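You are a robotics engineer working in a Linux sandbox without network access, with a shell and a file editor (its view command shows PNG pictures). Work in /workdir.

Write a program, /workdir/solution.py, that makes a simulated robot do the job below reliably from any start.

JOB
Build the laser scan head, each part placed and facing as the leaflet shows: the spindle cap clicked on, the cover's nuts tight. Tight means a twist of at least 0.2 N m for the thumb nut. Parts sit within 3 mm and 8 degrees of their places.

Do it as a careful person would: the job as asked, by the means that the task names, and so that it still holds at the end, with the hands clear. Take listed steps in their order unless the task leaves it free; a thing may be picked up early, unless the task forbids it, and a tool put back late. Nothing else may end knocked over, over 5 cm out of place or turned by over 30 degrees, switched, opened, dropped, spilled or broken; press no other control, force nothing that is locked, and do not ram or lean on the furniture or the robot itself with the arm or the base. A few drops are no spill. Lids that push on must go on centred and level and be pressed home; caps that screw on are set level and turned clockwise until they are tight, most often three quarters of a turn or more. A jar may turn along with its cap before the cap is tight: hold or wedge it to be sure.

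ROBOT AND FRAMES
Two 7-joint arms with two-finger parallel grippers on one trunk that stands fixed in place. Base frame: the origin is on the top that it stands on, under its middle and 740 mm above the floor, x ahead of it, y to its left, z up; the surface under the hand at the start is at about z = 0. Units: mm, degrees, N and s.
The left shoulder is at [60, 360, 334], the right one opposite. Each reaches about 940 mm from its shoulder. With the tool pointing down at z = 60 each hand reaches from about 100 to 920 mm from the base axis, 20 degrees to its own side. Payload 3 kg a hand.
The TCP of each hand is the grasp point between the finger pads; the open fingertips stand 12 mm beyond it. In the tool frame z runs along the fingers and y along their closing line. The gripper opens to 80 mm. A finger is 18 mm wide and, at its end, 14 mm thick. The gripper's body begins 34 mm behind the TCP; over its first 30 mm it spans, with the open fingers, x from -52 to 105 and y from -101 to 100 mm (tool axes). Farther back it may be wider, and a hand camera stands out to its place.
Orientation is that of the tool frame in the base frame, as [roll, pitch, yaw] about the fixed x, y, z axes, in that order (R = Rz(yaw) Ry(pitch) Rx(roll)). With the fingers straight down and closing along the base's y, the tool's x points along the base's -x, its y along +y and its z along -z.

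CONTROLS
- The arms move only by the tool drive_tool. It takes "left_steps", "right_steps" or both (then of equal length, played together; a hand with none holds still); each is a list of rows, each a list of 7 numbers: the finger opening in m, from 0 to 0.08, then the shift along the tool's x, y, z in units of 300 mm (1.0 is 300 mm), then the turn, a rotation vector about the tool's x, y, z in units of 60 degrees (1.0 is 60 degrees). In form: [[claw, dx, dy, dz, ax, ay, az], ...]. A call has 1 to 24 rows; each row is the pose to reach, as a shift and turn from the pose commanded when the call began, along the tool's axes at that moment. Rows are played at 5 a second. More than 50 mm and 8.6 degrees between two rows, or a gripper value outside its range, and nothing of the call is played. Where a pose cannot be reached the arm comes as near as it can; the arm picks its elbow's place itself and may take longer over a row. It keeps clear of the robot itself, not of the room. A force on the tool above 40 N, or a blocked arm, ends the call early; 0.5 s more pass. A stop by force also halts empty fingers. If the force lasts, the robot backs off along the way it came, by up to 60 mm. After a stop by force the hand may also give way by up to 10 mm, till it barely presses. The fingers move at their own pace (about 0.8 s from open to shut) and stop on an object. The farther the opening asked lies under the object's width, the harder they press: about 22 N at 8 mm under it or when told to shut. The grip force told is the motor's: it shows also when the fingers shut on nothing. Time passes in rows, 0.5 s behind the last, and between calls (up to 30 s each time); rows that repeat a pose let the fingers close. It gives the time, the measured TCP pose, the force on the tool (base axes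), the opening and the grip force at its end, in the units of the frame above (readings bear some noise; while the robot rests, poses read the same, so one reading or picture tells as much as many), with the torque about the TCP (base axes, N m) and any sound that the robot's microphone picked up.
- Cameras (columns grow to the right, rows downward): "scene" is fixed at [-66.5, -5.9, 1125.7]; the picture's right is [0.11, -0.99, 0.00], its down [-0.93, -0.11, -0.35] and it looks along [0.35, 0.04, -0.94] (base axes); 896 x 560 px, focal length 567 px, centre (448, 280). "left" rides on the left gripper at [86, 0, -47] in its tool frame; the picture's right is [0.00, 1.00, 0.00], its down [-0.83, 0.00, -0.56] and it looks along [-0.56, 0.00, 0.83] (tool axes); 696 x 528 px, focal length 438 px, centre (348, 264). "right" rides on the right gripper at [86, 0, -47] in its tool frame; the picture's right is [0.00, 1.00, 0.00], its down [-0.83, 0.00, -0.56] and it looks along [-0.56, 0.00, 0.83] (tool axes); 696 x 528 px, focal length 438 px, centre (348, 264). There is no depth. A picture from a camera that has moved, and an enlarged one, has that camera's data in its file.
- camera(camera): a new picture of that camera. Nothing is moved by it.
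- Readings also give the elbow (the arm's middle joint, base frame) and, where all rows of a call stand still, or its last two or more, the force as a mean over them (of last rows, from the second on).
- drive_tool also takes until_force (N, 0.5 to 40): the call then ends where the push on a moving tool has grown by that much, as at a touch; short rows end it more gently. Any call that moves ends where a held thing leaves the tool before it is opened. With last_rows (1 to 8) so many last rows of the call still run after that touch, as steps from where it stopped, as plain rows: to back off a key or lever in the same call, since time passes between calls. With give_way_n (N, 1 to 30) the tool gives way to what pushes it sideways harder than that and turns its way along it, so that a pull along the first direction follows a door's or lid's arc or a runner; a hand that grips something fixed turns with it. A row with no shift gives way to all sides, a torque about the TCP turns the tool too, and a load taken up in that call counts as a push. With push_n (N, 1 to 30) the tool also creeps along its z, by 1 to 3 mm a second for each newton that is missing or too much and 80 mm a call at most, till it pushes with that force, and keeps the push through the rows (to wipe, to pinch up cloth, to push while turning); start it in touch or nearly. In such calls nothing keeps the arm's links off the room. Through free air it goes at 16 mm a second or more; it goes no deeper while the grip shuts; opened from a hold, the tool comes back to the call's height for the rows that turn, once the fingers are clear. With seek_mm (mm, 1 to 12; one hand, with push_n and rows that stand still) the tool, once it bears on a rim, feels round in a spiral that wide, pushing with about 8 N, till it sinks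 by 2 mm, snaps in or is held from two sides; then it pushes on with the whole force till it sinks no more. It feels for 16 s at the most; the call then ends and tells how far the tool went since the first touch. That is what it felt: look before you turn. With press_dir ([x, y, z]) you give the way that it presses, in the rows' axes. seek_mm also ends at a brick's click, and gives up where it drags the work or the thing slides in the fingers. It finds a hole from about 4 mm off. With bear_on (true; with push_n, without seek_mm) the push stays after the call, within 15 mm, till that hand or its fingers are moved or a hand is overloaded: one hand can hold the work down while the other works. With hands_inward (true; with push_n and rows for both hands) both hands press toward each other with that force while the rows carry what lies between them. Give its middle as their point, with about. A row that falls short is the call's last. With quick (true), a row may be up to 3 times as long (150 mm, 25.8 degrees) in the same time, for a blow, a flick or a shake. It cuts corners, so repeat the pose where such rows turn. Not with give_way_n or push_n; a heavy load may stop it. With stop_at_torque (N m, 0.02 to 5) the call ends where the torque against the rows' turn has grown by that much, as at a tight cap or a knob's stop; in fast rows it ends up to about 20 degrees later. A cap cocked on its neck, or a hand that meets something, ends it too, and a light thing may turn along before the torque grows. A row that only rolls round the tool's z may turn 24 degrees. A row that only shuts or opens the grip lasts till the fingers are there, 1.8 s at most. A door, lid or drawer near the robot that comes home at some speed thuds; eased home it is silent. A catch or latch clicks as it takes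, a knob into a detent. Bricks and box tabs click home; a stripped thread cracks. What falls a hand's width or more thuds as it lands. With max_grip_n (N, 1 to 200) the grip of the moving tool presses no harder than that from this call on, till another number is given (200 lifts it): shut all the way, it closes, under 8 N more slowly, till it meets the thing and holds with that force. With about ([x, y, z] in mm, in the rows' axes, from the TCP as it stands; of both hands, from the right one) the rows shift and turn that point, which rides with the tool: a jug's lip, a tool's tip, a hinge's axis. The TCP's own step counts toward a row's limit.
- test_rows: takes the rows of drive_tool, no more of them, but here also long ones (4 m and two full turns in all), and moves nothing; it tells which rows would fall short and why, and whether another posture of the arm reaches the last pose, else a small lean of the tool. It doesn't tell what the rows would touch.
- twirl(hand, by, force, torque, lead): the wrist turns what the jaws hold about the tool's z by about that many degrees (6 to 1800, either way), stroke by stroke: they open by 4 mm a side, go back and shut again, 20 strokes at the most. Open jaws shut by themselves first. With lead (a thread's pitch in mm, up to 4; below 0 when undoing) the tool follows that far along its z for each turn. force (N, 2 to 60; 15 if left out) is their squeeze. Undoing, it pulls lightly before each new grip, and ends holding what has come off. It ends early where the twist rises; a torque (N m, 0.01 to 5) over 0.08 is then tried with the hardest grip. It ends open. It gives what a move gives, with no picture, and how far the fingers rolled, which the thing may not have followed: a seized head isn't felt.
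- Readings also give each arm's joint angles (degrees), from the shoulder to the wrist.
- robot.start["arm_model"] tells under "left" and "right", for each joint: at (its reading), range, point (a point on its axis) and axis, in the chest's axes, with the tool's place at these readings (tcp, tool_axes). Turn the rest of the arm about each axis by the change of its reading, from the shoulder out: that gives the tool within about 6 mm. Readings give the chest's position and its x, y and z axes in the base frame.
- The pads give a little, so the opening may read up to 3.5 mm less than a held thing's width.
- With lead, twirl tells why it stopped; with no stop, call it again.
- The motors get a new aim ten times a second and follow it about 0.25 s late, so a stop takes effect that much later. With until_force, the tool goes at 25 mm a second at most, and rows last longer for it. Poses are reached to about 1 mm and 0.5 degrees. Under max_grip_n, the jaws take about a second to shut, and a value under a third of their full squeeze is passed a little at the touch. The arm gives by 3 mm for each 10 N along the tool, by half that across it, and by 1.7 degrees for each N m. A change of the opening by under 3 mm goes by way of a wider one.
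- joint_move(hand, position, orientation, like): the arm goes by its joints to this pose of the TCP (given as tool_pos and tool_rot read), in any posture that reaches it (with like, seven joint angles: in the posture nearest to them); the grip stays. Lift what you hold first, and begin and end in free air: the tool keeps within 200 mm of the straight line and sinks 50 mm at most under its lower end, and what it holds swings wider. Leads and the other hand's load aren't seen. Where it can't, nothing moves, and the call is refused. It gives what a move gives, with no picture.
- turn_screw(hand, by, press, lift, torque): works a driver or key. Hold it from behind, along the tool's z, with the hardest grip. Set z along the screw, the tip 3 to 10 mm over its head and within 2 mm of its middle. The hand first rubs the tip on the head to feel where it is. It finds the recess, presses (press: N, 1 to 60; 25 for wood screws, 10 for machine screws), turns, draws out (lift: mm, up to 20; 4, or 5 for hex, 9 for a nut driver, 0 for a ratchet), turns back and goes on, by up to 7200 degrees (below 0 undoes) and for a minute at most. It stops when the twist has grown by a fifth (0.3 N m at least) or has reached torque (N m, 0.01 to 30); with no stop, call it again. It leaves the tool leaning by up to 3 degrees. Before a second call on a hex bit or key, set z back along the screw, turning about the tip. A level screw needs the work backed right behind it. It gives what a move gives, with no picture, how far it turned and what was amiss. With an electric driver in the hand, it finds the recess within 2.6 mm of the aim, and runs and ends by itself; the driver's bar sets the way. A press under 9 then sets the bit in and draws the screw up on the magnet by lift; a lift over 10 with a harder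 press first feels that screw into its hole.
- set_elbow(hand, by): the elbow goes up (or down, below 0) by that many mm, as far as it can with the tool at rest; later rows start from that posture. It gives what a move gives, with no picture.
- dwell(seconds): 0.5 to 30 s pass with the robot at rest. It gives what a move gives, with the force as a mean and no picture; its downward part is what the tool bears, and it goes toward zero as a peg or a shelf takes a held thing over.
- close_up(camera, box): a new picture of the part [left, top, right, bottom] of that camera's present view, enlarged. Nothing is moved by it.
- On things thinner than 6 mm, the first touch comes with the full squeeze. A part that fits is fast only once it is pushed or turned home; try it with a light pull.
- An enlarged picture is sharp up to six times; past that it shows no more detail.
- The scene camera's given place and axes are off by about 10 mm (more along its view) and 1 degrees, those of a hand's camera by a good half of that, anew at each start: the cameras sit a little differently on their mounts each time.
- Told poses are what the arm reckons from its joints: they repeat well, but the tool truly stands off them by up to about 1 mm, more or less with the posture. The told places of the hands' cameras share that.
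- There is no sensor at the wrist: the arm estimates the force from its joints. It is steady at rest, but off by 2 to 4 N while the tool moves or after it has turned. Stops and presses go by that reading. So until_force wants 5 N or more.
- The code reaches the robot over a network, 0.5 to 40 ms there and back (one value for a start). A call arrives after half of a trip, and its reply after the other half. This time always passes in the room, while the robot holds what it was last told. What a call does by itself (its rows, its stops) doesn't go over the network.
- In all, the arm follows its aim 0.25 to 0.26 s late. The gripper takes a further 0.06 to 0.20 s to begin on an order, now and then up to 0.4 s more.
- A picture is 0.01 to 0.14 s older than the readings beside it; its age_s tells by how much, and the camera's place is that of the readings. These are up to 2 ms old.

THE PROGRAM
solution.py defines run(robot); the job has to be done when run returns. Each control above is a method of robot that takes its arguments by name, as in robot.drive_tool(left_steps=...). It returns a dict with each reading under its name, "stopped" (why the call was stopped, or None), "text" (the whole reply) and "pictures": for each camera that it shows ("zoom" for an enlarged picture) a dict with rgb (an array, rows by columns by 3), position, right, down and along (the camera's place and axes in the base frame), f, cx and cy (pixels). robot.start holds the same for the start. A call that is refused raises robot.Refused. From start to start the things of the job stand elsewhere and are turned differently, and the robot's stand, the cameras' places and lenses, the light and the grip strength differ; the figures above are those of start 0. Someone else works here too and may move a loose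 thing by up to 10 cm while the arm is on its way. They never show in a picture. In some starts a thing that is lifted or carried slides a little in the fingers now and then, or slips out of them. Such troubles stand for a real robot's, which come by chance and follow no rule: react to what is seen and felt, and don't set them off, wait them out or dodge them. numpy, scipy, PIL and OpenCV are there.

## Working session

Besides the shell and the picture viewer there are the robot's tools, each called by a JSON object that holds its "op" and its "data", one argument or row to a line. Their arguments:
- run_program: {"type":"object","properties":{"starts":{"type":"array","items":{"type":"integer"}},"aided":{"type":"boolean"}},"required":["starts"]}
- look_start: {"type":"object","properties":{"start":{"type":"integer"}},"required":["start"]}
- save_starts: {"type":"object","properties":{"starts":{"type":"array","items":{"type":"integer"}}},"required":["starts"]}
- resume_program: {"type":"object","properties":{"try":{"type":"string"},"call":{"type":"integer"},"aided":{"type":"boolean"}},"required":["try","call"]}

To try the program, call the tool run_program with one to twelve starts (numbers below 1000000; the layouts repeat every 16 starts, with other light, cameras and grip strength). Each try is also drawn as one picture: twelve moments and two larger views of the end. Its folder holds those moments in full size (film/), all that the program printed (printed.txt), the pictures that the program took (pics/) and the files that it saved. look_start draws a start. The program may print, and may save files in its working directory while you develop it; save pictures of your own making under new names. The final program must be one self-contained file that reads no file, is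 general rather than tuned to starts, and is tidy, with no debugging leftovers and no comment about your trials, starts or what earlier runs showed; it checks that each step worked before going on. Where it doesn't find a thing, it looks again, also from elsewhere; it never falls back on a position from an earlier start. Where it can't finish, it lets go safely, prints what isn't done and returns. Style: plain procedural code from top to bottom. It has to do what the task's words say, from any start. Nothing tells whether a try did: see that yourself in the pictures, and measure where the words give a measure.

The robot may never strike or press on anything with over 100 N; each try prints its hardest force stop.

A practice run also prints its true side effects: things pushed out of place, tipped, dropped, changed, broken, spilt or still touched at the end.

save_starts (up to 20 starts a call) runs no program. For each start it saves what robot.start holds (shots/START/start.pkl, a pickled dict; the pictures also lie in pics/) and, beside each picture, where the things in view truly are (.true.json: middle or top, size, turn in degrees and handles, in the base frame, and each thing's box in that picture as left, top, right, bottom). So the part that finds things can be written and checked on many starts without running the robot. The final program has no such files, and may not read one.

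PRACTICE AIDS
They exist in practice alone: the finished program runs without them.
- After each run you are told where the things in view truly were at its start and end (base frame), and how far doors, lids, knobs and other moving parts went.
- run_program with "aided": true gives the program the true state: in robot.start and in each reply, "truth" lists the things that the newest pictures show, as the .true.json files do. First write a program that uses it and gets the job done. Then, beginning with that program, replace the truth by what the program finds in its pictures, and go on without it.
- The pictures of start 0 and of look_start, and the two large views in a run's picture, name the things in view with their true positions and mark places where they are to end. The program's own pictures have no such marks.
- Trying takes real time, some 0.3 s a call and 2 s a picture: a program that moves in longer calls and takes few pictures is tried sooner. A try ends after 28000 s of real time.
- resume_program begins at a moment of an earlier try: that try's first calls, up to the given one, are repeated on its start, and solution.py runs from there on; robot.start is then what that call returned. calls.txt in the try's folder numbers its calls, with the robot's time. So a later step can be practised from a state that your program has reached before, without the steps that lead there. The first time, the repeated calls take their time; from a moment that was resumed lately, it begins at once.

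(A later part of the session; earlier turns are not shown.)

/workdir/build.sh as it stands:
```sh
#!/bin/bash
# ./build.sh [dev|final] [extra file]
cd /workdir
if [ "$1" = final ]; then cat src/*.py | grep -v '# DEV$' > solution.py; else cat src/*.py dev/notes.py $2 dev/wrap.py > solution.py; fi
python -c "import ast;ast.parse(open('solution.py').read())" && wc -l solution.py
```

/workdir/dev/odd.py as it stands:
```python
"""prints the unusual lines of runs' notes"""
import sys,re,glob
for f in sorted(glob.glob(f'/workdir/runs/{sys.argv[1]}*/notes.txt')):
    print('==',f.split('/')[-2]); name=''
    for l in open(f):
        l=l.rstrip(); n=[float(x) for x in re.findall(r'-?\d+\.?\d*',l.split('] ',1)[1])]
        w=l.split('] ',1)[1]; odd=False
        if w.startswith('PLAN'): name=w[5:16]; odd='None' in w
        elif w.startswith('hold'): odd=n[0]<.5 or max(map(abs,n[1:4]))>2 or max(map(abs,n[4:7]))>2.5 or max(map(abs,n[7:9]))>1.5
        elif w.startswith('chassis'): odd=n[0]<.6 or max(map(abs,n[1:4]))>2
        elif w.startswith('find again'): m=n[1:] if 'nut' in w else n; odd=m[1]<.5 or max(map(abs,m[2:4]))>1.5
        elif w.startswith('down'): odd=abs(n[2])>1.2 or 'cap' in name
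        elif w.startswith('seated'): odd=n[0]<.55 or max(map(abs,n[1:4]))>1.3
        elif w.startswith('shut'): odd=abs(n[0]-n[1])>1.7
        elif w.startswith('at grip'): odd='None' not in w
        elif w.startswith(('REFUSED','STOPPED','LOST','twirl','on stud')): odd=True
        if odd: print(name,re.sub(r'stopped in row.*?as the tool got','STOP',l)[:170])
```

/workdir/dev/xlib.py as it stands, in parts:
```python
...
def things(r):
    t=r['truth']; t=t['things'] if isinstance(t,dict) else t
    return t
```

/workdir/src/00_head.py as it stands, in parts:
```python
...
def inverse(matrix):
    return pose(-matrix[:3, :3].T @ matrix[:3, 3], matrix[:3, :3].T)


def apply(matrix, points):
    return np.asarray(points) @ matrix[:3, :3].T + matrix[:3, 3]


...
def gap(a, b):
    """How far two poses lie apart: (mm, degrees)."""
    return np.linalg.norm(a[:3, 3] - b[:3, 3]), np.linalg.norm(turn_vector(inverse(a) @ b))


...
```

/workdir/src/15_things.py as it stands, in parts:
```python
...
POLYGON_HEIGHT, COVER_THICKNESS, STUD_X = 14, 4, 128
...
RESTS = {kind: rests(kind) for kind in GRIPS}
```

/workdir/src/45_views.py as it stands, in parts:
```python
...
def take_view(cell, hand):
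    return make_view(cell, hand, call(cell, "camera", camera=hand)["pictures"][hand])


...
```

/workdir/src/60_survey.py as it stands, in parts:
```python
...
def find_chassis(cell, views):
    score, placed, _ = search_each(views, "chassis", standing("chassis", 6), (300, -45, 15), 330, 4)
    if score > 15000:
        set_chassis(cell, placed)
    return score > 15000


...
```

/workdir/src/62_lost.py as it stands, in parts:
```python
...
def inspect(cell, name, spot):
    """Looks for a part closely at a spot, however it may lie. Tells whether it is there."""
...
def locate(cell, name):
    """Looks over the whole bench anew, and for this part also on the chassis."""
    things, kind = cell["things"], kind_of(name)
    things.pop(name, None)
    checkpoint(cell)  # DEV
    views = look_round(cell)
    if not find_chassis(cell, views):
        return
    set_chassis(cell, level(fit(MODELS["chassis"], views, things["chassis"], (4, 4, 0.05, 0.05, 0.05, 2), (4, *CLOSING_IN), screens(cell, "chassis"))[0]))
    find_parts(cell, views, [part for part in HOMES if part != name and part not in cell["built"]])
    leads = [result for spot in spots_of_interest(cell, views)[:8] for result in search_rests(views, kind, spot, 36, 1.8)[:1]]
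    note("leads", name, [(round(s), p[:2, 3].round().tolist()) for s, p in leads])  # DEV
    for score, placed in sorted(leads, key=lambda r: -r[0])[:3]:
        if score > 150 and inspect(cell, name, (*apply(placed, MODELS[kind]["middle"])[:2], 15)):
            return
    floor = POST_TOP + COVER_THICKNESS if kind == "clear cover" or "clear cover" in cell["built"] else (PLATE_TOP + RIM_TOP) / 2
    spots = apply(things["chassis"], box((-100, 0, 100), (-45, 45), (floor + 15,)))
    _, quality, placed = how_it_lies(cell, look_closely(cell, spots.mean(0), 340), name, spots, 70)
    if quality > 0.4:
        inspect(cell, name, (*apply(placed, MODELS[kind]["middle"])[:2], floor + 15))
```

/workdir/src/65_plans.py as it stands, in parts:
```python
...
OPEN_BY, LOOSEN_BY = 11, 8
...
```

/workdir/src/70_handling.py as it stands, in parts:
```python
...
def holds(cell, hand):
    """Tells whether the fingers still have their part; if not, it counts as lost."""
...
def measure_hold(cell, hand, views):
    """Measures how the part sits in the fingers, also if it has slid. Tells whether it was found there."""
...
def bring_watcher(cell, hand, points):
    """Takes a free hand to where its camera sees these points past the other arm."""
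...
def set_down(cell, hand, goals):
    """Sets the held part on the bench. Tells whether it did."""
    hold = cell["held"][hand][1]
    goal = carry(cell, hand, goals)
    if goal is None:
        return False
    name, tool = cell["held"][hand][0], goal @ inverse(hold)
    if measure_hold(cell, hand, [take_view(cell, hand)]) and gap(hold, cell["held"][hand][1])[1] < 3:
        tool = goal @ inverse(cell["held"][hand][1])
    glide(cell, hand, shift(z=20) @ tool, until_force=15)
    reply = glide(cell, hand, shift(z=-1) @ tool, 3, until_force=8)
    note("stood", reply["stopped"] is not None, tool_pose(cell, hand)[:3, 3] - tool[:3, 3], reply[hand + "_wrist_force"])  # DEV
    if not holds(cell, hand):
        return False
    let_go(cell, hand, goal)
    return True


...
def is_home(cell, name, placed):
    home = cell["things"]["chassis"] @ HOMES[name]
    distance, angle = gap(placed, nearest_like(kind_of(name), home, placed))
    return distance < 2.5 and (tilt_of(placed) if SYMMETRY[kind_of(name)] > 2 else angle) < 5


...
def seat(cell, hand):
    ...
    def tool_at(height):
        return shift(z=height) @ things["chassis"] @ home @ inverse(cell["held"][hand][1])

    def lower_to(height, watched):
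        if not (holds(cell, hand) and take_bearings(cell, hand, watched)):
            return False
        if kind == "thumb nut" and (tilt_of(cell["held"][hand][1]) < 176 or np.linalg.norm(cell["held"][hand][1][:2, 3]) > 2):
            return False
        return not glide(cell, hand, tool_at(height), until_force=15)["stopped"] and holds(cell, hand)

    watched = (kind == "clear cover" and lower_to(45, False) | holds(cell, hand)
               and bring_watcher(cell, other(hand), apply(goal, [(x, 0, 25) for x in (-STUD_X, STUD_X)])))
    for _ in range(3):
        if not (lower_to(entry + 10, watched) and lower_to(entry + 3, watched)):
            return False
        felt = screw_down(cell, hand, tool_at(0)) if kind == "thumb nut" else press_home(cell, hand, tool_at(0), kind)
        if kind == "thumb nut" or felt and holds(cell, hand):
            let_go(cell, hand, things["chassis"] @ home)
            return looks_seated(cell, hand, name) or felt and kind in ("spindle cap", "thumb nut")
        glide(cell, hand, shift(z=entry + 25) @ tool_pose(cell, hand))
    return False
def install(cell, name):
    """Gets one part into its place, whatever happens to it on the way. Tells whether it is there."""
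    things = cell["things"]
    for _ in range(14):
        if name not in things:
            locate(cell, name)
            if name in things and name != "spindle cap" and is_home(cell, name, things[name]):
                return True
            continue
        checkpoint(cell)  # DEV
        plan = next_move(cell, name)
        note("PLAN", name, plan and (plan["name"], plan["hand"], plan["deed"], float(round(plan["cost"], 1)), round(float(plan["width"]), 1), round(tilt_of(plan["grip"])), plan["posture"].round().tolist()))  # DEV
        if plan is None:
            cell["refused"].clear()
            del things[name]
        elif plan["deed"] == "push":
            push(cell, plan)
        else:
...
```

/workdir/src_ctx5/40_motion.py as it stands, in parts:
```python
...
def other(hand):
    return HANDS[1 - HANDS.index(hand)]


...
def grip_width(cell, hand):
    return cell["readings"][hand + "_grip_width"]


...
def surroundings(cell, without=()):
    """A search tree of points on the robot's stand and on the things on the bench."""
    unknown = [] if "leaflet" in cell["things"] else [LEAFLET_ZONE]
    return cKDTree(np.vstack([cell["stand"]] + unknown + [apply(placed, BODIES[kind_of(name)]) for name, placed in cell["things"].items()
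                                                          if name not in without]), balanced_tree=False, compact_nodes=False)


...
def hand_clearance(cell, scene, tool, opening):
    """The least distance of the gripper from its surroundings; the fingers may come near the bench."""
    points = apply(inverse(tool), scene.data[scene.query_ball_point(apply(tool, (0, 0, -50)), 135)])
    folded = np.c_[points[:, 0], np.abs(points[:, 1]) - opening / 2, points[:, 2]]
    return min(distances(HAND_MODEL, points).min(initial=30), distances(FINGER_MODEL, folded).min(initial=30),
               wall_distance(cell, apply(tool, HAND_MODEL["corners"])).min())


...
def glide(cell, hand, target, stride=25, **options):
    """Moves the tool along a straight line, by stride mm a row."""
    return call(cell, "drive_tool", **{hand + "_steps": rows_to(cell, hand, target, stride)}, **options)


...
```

```bash
cd /workdir && python - <<'EOF'
def sub(path, old, new):
    s=open(path).read(); assert s.count(old)==1,(path,old,s.count(old)); open(path,'w').write(s.replace(old,new))
p='src/70_handling.py'
sub(p,'''    watched = (kind == "clear cover" and lower_to(45, False) | holds(cell, hand)
               and bring_watcher(cell, other(hand), apply(goal, [(x, 0, 25) for x in (-STUD_X, STUD_X)])))
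''','''    watched = False
    if kind == "clear cover":
        glide(cell, hand, tool_at(45), until_force=15)
        watched = bring_watcher(cell, other(hand), apply(goal, [(x, 0, 25) for x in (-STUD_X, STUD_X)]))
''')
sub(p,'''    name, tool = cell["held"][hand][0], goal @ inverse(hold)
    if measure_hold(cell, hand, [take_view(cell, hand)]) and gap(hold, cell["held"][hand][1])[1] < 3:
        tool = goal @ inverse(cell["held"][hand][1])
''','''    measure_hold(cell, hand, [take_view(cell, hand)])
    tool = goal @ inverse(cell["held"][hand][1])
    if hand_clearance(cell, surroundings(cell), tool, grip_width(cell, hand) + LOOSEN_BY) < 2:
        tool = goal @ inverse(hold)
''')
sub(p,'''    things = cell["things"]
    for _ in range(14):
        if name not in things:
            locate(cell, name)
            if name in things and name != "spindle cap" and is_home(cell, name, things[name]):
                return True
            continue
''','''    things = cell["things"]
    for _ in range(12):
        if name not in things and not any(locate(cell, name) for _ in range(3)):
            return False
        if name != "spindle cap" and is_home(cell, name, things[name]):
            return True
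''')
p='src/62_lost.py'
sub(p,'''and for this part also on the chassis."""''','''and for this part also on the chassis. Tells whether it was found."""''')
sub(p,'''    if not find_chassis(cell, views):
        return
''','''    if not find_chassis(cell, views):
        return False
''')
sub(p,'''[:2], 15)):
            return
''','''[:2], 15)):
            return True
''')
sub(p,'''    if quality > 0.4:
        inspect(cell, name,''','''    return quality > 0.4 and inspect(cell, name,''')
EOF
./build.sh dev
```

```text
1866 solution.py
```

{"op": "run_program", "data": {
  "starts": [48,45],
  "aided": true
}}

```text
start 48: the program ran to its end; ended at 1080 s after 585 calls; force stops 1, the hardest at 40 N; side effects: head nut is still touched; picture: runs/025_start48/film.png
truly, at the start (base frame, mm): scan head chassis middle [218.0, -58.0, 36.0], turned 170.0 degrees; laser module middle [358.0, 304.0, 21.0], turned 80.0 degrees; collimator lens middle [252.0, 109.0, 21.0], turned -53.0 degrees; slit plate middle [145.0, 120.0, 21.0], turned -14.0 degrees; beam shaper middle [237.0, 336.0, 18.0], turned -7.0 degrees; corner mirror middle [177.0, 185.0, 20.0], turned 56.0 degrees; scan lens middle [460.0, 202.0, 18.0], turned 111.0 degrees; sloped mirror middle [373.0, 456.0, 18.0], turned 40.0 degrees; beam sensor middle [420.0, 268.0, 16.0], turned 110.0 degrees; polygon mirror middle [507.0, 273.0, 7.0], turned 36.0 degrees; clear cover middle [284.0, -386.0, 12.0], turned 60.0 degrees; spindle cap middle [294.0, 384.0, 8.0], turned -99.0 degrees; thumb nut middle [500.0, -366.0, 9.0], turned 112.0 degrees; thumb nut middle [471.0, -201.0, 9.0], turned -38.0 degrees; leaflet middle [631.0, -68.0, 133.0], turned -96.0 degrees
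truly, at the end (base frame, mm): scan head chassis middle [199.0, -59.0, 36.0], turned 171.0 degrees; laser module middle [273.0, -121.0, 35.0], turned 171.0 degrees; collimator lens middle [223.0, -113.0, 35.0], turned -9.0 degrees; slit plate middle [186.0, -107.0, 35.0], turned -9.0 degrees; beam shaper middle [148.0, -101.0, 32.0], turned -9.0 degrees; corner mirror middle [103.0, -94.0, 34.0], turned 171.0 degrees; scan lens middle [193.0, -22.0, 32.0], turned 171.0 degrees; sloped mirror middle [247.0, -30.0, 32.0], turned 171.0 degrees; beam sensor middle [297.0, -24.0, 30.0], turned 171.0 degrees; polygon mirror middle [126.0, -11.0, 39.0], turned -130.0 degrees; clear cover middle [200.0, -59.0, 74.0], turned -9.0 degrees; spindle cap middle [126.0, -11.0, 54.0], turned -64.0 degrees; thumb nut middle [73.0, -39.0, 76.0], turned 76.0 degrees; thumb nut middle [345.0, -80.0, 164.0], turned -77.0 degrees; leaflet middle [631.0, -68.0, 133.0], turned -96.0 degrees
Traceback (most recent call last):
  File "solution.py", line 1862, in run
    _plain_run(Proxy())
    ~~~~~~~~~~^^^^^^^^^
  File "solution.py", line 1796, in run
    if not install(cell, name):
           ~~~~~~~^^^^^^^^^^^^
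  File "solution.py", line 1763, in install
    put_back(cell, hand, origin)
    ~~~~~~~~^^^^^^^^^^^^^^^^^^^^
  File "solution.py", line 1626, in put_back
    for goals in [[origin]] * (apply(origin, HULLS[kind_of(name)])[:, 2].min() < 5) + [
                 ~~~~~~~~~~~^~~~~~~~~~~~~~~~~~~~~~~~~~~~~~~~~~~~~~~~~~~~~~~~~~~~~~~
TypeError: can't multiply sequence by non-int of type 'numpy.bool'
cpu 170 calls 586

start 45: the program ran to its end; ended at 1457 s after 631 calls; force stops 0; side effects: none; picture: runs/025_start45/film.png
truly, at the start (base frame, mm): scan head chassis middle [240.0, -181.0, 36.0], turned -6.0 degrees; laser module middle [411.0, 101.0, 21.0], turned -46.0 degrees; collimator lens middle [519.0, 340.0, 21.0], turned 154.0 degrees; slit plate middle [283.0, 307.0, 21.0], turned 59.0 degrees; beam shaper middle [217.0, 341.0, 18.0], turned 167.0 degrees; corner mirror middle [342.0, -26.0, 20.0], turned 55.0 degrees; scan lens middle [310.0, 126.0, 18.0], turned -137.0 degrees; sloped mirror middle [476.0, 211.0, 18.0], turned 169.0 degrees; beam sensor middle [248.0, 225.0, 16.0], turned 22.0 degrees; polygon mirror middle [169.0, 119.0, 7.0], turned -58.0 degrees; clear cover middle [241.0, -462.0, 12.0], turned 95.0 degrees; spindle cap middle [311.0, 368.0, 8.0], turned 120.0 degrees; thumb nut middle [457.0, -300.0, 9.0], turned 157.0 degrees; thumb nut middle [482.0, -169.0, 9.0], turned -101.0 degrees; leaflet middle [651.0, -92.0, 133.0], turned -86.0 degrees
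truly, at the end (base frame, mm): scan head chassis middle [239.0, -180.0, 36.0], turned -5.0 degrees; laser module middle [161.0, -123.0, 35.0], turned -5.0 degrees; collimator lens middle [212.0, -127.0, 35.0], turned -5.0 degrees; slit plate middle [250.0, -131.0, 35.0], turned 175.0 degrees; beam shaper middle [287.0, -134.0, 32.0], turned 175.0 degrees; corner mirror middle [333.0, -139.0, 34.0], turned -5.0 degrees; scan lens middle [247.0, -217.0, 32.0], turned 175.0 degrees; sloped mirror middle [194.0, -212.0, 32.0], turned -5.0 degrees; beam sensor middle [144.0, -221.0, 30.0], turned -5.0 degrees; polygon mirror middle [315.0, -223.0, 39.0], turned -65.0 degrees; clear cover middle [240.0, -180.0, 74.0], turned -5.0 degrees; spindle cap middle [315.0, -223.0, 54.0], turned 46.0 degrees; thumb nut middle [366.0, -191.0, 75.0], turned -123.0 degrees; thumb nut middle [111.0, -168.0, 75.0], turned -63.0 degrees
The scan head is built.
cpu 215 calls 632
```

```bash
cd /workdir; python dev/odd.py 025; tail -22 runs/025_start48/notes.txt | cut -c1-200; grep -n "force\b\|stop" runs/025_start48/calls.txt | grep -iv "until_force\|force=" | head
```

```text
== 025_start45
slit plate  [132] LOST slit plate 0.0 None None
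slit plate  [193] find again slit plate 1809 0.92 off truth [-20.71  -3.4    8.18] yaw -80.1 tilt 90.4/90
slit plate  [195] find again slit plate 1960 0.93 off truth [-20.51  -2.98   8.68] yaw -80.0 tilt 90.4/90
slit plate  [248] down True [-0.19 -0.2   5.61] [1.3, -0.2, -1.2] None
spindle cap [314] down False [-0.06  0.11  0.35] [-4.5, 9.4, 19.8] snap
beam sensor [332] hold 0.9 [-0.49  0.46  3.36] [-0.11  0.56  0.15] off truth [-0.62  0.72 -0.1 ] yaw -0.2 tilt 0.5/0
beam sensor [353] hold 0.85 [-0.07 -0.09  0.08] [ 0.14 -0.02 -0.02] off truth [1.17 1.71 0.63] yaw -0.3 tilt 0.4/0
beam sensor [355] down True [-0.2   0.47  6.14] [-0.1, -0.9, -1.3] None
beam sensor [356] down True [-0.3   0.47  6.14] [0.6, 1.4, 2.3] None
sloped mirr [376] down True [ 0.36 -0.46  5.81] [-0.1, 1.1, 1.1] None
sloped mirr [377] down True [ 0.36 -0.36  5.31] [0.4, 0.4, 0.0] None
clear cover [435] hold 0.87 [-0.43  0.05  0.18] [-0.    0.06 -0.04] off truth [-1.76  0.6   0.43] yaw 0.4 tilt 0.2/0
clear cover [442] seated 0.82 [-0.92 -0.11 -1.55] [-0.01  0.56 -0.05] off truth [-0.8   0.54  0.08] yaw 0.4 tilt 0.1/0
thumb nut 1 [450] shut 0.0 of 25.5 34.8
thumb nut 1 [450] LOST thumb nut 1 0.0 None None
thumb nut 1 [525] on stud -85 55 [ 0.44 -0.22  7.93]
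thumb nut 1 [556] twirl 2115.0 the twist at the wrist rose to the torque asked for [0.54 1.28 0.13] None
thumb nut 1 [558] twirl 2150.0 None [-1.26  0.28 -0.17] None
thumb nut 1 [561] seated 0.72 [0.18 0.63 1.45] [-0.4   0.2  -0.25] off truth [ 0.17 -1.47  0.07] yaw -8.8 tilt 0.1/0
thumb nut 2 [581] on stud -30 85 [-0.25  0.09  5.56]
thumb nut 2 [618] twirl 2061.0 the twist at the wrist rose to the torque asked for [-0.15  0.09 -0.14] None
thumb nut 2 [620] twirl 2096.0 None [-0.05  0.09 -0.24] None
== 025_start48
laser modul [75] down True [-0.16  0.32  5.18] [-0.4, 0.3, -2.1] None
beam shaper [164] find again beam shaper 2440 0.96 off truth [1.65 0.26 0.54] yaw 0.1 tilt 0.0/0
beam shaper [167] LOST beam shaper 0.0 None None
beam shaper [220] find again beam shaper 1317 0.88 off truth [ -6.79 -16.54  17.01] yaw -0.2 tilt 90.4/90
beam shaper [222] find again beam shaper 1171 0.84 off truth [ -6.82 -16.58  17.52] yaw -0.1 tilt 90.4/90
beam shaper [223] STOPPED at grip [8.39 0.2 ]
beam shaper [228] find again beam shaper 1855 0.93 off truth [ -6.63 -15.71  16.74] yaw -0.1 tilt 90.4/90
beam shaper [230] find again beam shaper 1116 0.88 off truth [ -7.56 -15.83  16.43] yaw -1.1 tilt 90.4/90
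polygon mir [299] hold 0.89 [ 0.33 -0.13  4.11] [-0.02  0.16 -0.02] off truth [ 1.12 -0.27  0.18] yaw 0.3 tilt 0.3/0
spindle cap [380] down True [-0.38 -0.34 -0.11] [-0.4, 0.7, -1.3] None
spindle cap [381] down True [-0.18 -0.04 -0.31] [0.2, -0.5, 0.5] None
spindle cap [387] down True [-0.28 -0.07  0.89] [1.4, -0.5, 2.0] snap
thumb nut 1 [499] on stud 0 80 [ 0.22 -0.39  6.21]
thumb nut 1 [514] twirl 575.0 the force on the tool passed its limit at 40 N (the readings are from after the stop); the commanded pose is now the measured one [ 0.22 -1.89 -0.39] No
thumb nut 1 [542] twirl 1675.0 the grip shut on nothing [ 3.02 -7.79 -1.79] None
thumb nut 1 [544] twirl 1690.0 the jaws are shut, and hold nothing [ 2.52 -0.59 -0.69] None
thumb nut 1 [546] twirl 1705.0 the jaws are shut, and hold nothing [ 2.22  0.21 -0.59] None
thumb nut 1 [548] twirl 1720.0 the jaws are shut, and hold nothing [ 2.42  0.11 -0.49] None
thumb nut 1 [550] twirl 1735.0 the jaws are shut, and hold nothing [ 2.02  0.01 -0.29] None
thumb nut 1 [552] twirl 1750.0 the jaws are shut, and hold nothing [ 2.02  0.21 -0.39] None
thumb nut 1 [554] twirl 1765.0 the jaws are shut, and hold nothing [ 2.12  0.01 -0.19] None
thumb nut 1 [556] twirl 1780.0 the jaws are shut, and hold nothing [ 2.12  0.01 -1.09] None
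thumb nut 1 [558] twirl 1795.0 the jaws are shut, and hold nothing [ 1.82  0.21 -0.39] None
thumb nut 1 [560] twirl 1810.0 the jaws are shut, and hold nothing [ 1.92  0.41 -0.39] None
thumb nut 1 [562] twirl 1825.0 the jaws are shut, and hold nothing [ 2.12  0.61 -1.09] None
thumb nut 1 [565] chassis 0.19 [0.08 2.58 1.1 ] [ 0.06 -0.1   0.02]
thumb nut 1 [565] seated 0.15 [0.47 0.3  0.49] [-0.25 -0.4  -0.03] off truth [19.01  2.54 -1.32] yaw 4.2 tilt 0.1/0
thumb nut 2 [580] chassis 0.2 [ 2.5   4.01 -0.47] [ 0.01 -0.08  0.72]
[499] on stud 0 80 [ 0.22 -0.39  6.21]
[514] twirl 575.0 the force on the tool passed its limit at 40 N (the readings are from after the stop); the commanded pose is now the measured one [ 0.22 -1.89 -0.39] None
[542] twirl 1675.0 the grip shut on nothing [ 3.02 -7.79 -1.79] None
[544] twirl 1690.0 the jaws are shut, and hold nothing [ 2.52 -0.59 -0.69] None
[546] twirl 1705.0 the jaws are shut, and hold nothing [ 2.22  0.21 -0.59] None
[548] twirl 1720.0 the jaws are shut, and hold nothing [ 2.42  0.11 -0.49] None
[550] twirl 1735.0 the jaws are shut, and hold nothing [ 2.02  0.01 -0.29] None
[552] twirl 1750.0 the jaws are shut, and hold nothing [ 2.02  0.21 -0.39] None
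[554] twirl 1765.0 the jaws are shut, and hold nothing [ 2.12  0.01 -0.19] None
[556] twirl 1780.0 the jaws are shut, and hold nothing [ 2.12  0.01 -1.09] None
[558] twirl 1795.0 the jaws are shut, and hold nothing [ 1.82  0.21 -0.39] None
[560] twirl 1810.0 the jaws are shut, and hold nothing [ 1.92  0.41 -0.39] None
[562] twirl 1825.0 the jaws are shut, and hold nothing [ 2.12  0.61 -1.09] None
[565] chassis 0.19 [0.08 2.58 1.1 ] [ 0.06 -0.1   0.02]
[565] seated 0.15 [0.47 0.3  0.49] [-0.25 -0.4  -0.03] off truth [19.01  2.54 -1.32] yaw 4.2 tilt 0.1/0
[565] PLAN thumb nut 2 ('thumb nut 2', 'left', 'seat', 1.4, 25.5, 180, [54.0, 42.0, 0.0, 91.0, 0.0, 47.0, 78.0])
[572] find again thumb nut 2 925 0.68 off truth [-0.18 -0.35  0.56] yaw 8.3 tilt 0.0/0
[574] find again thumb nut 2 1061 0.7 off truth [-0.3  -0.26  0.96] yaw 3.4 tilt 0.0/0
[576] shut 24.5 of 25.5 30.1
[577] lifted 24.5 [1.2, -0.4, -2.5] None
[580] chassis 0.2 [ 2.5   4.01 -0.47] [ 0.01 -0.08  0.72]
[580] hold 0.72 [-0.14 -0.07  0.24] [ 0.04 -0.24  0.04] off truth [-0.84  0.06  0.92] yaw -4.8 tilt 0.2/0
```

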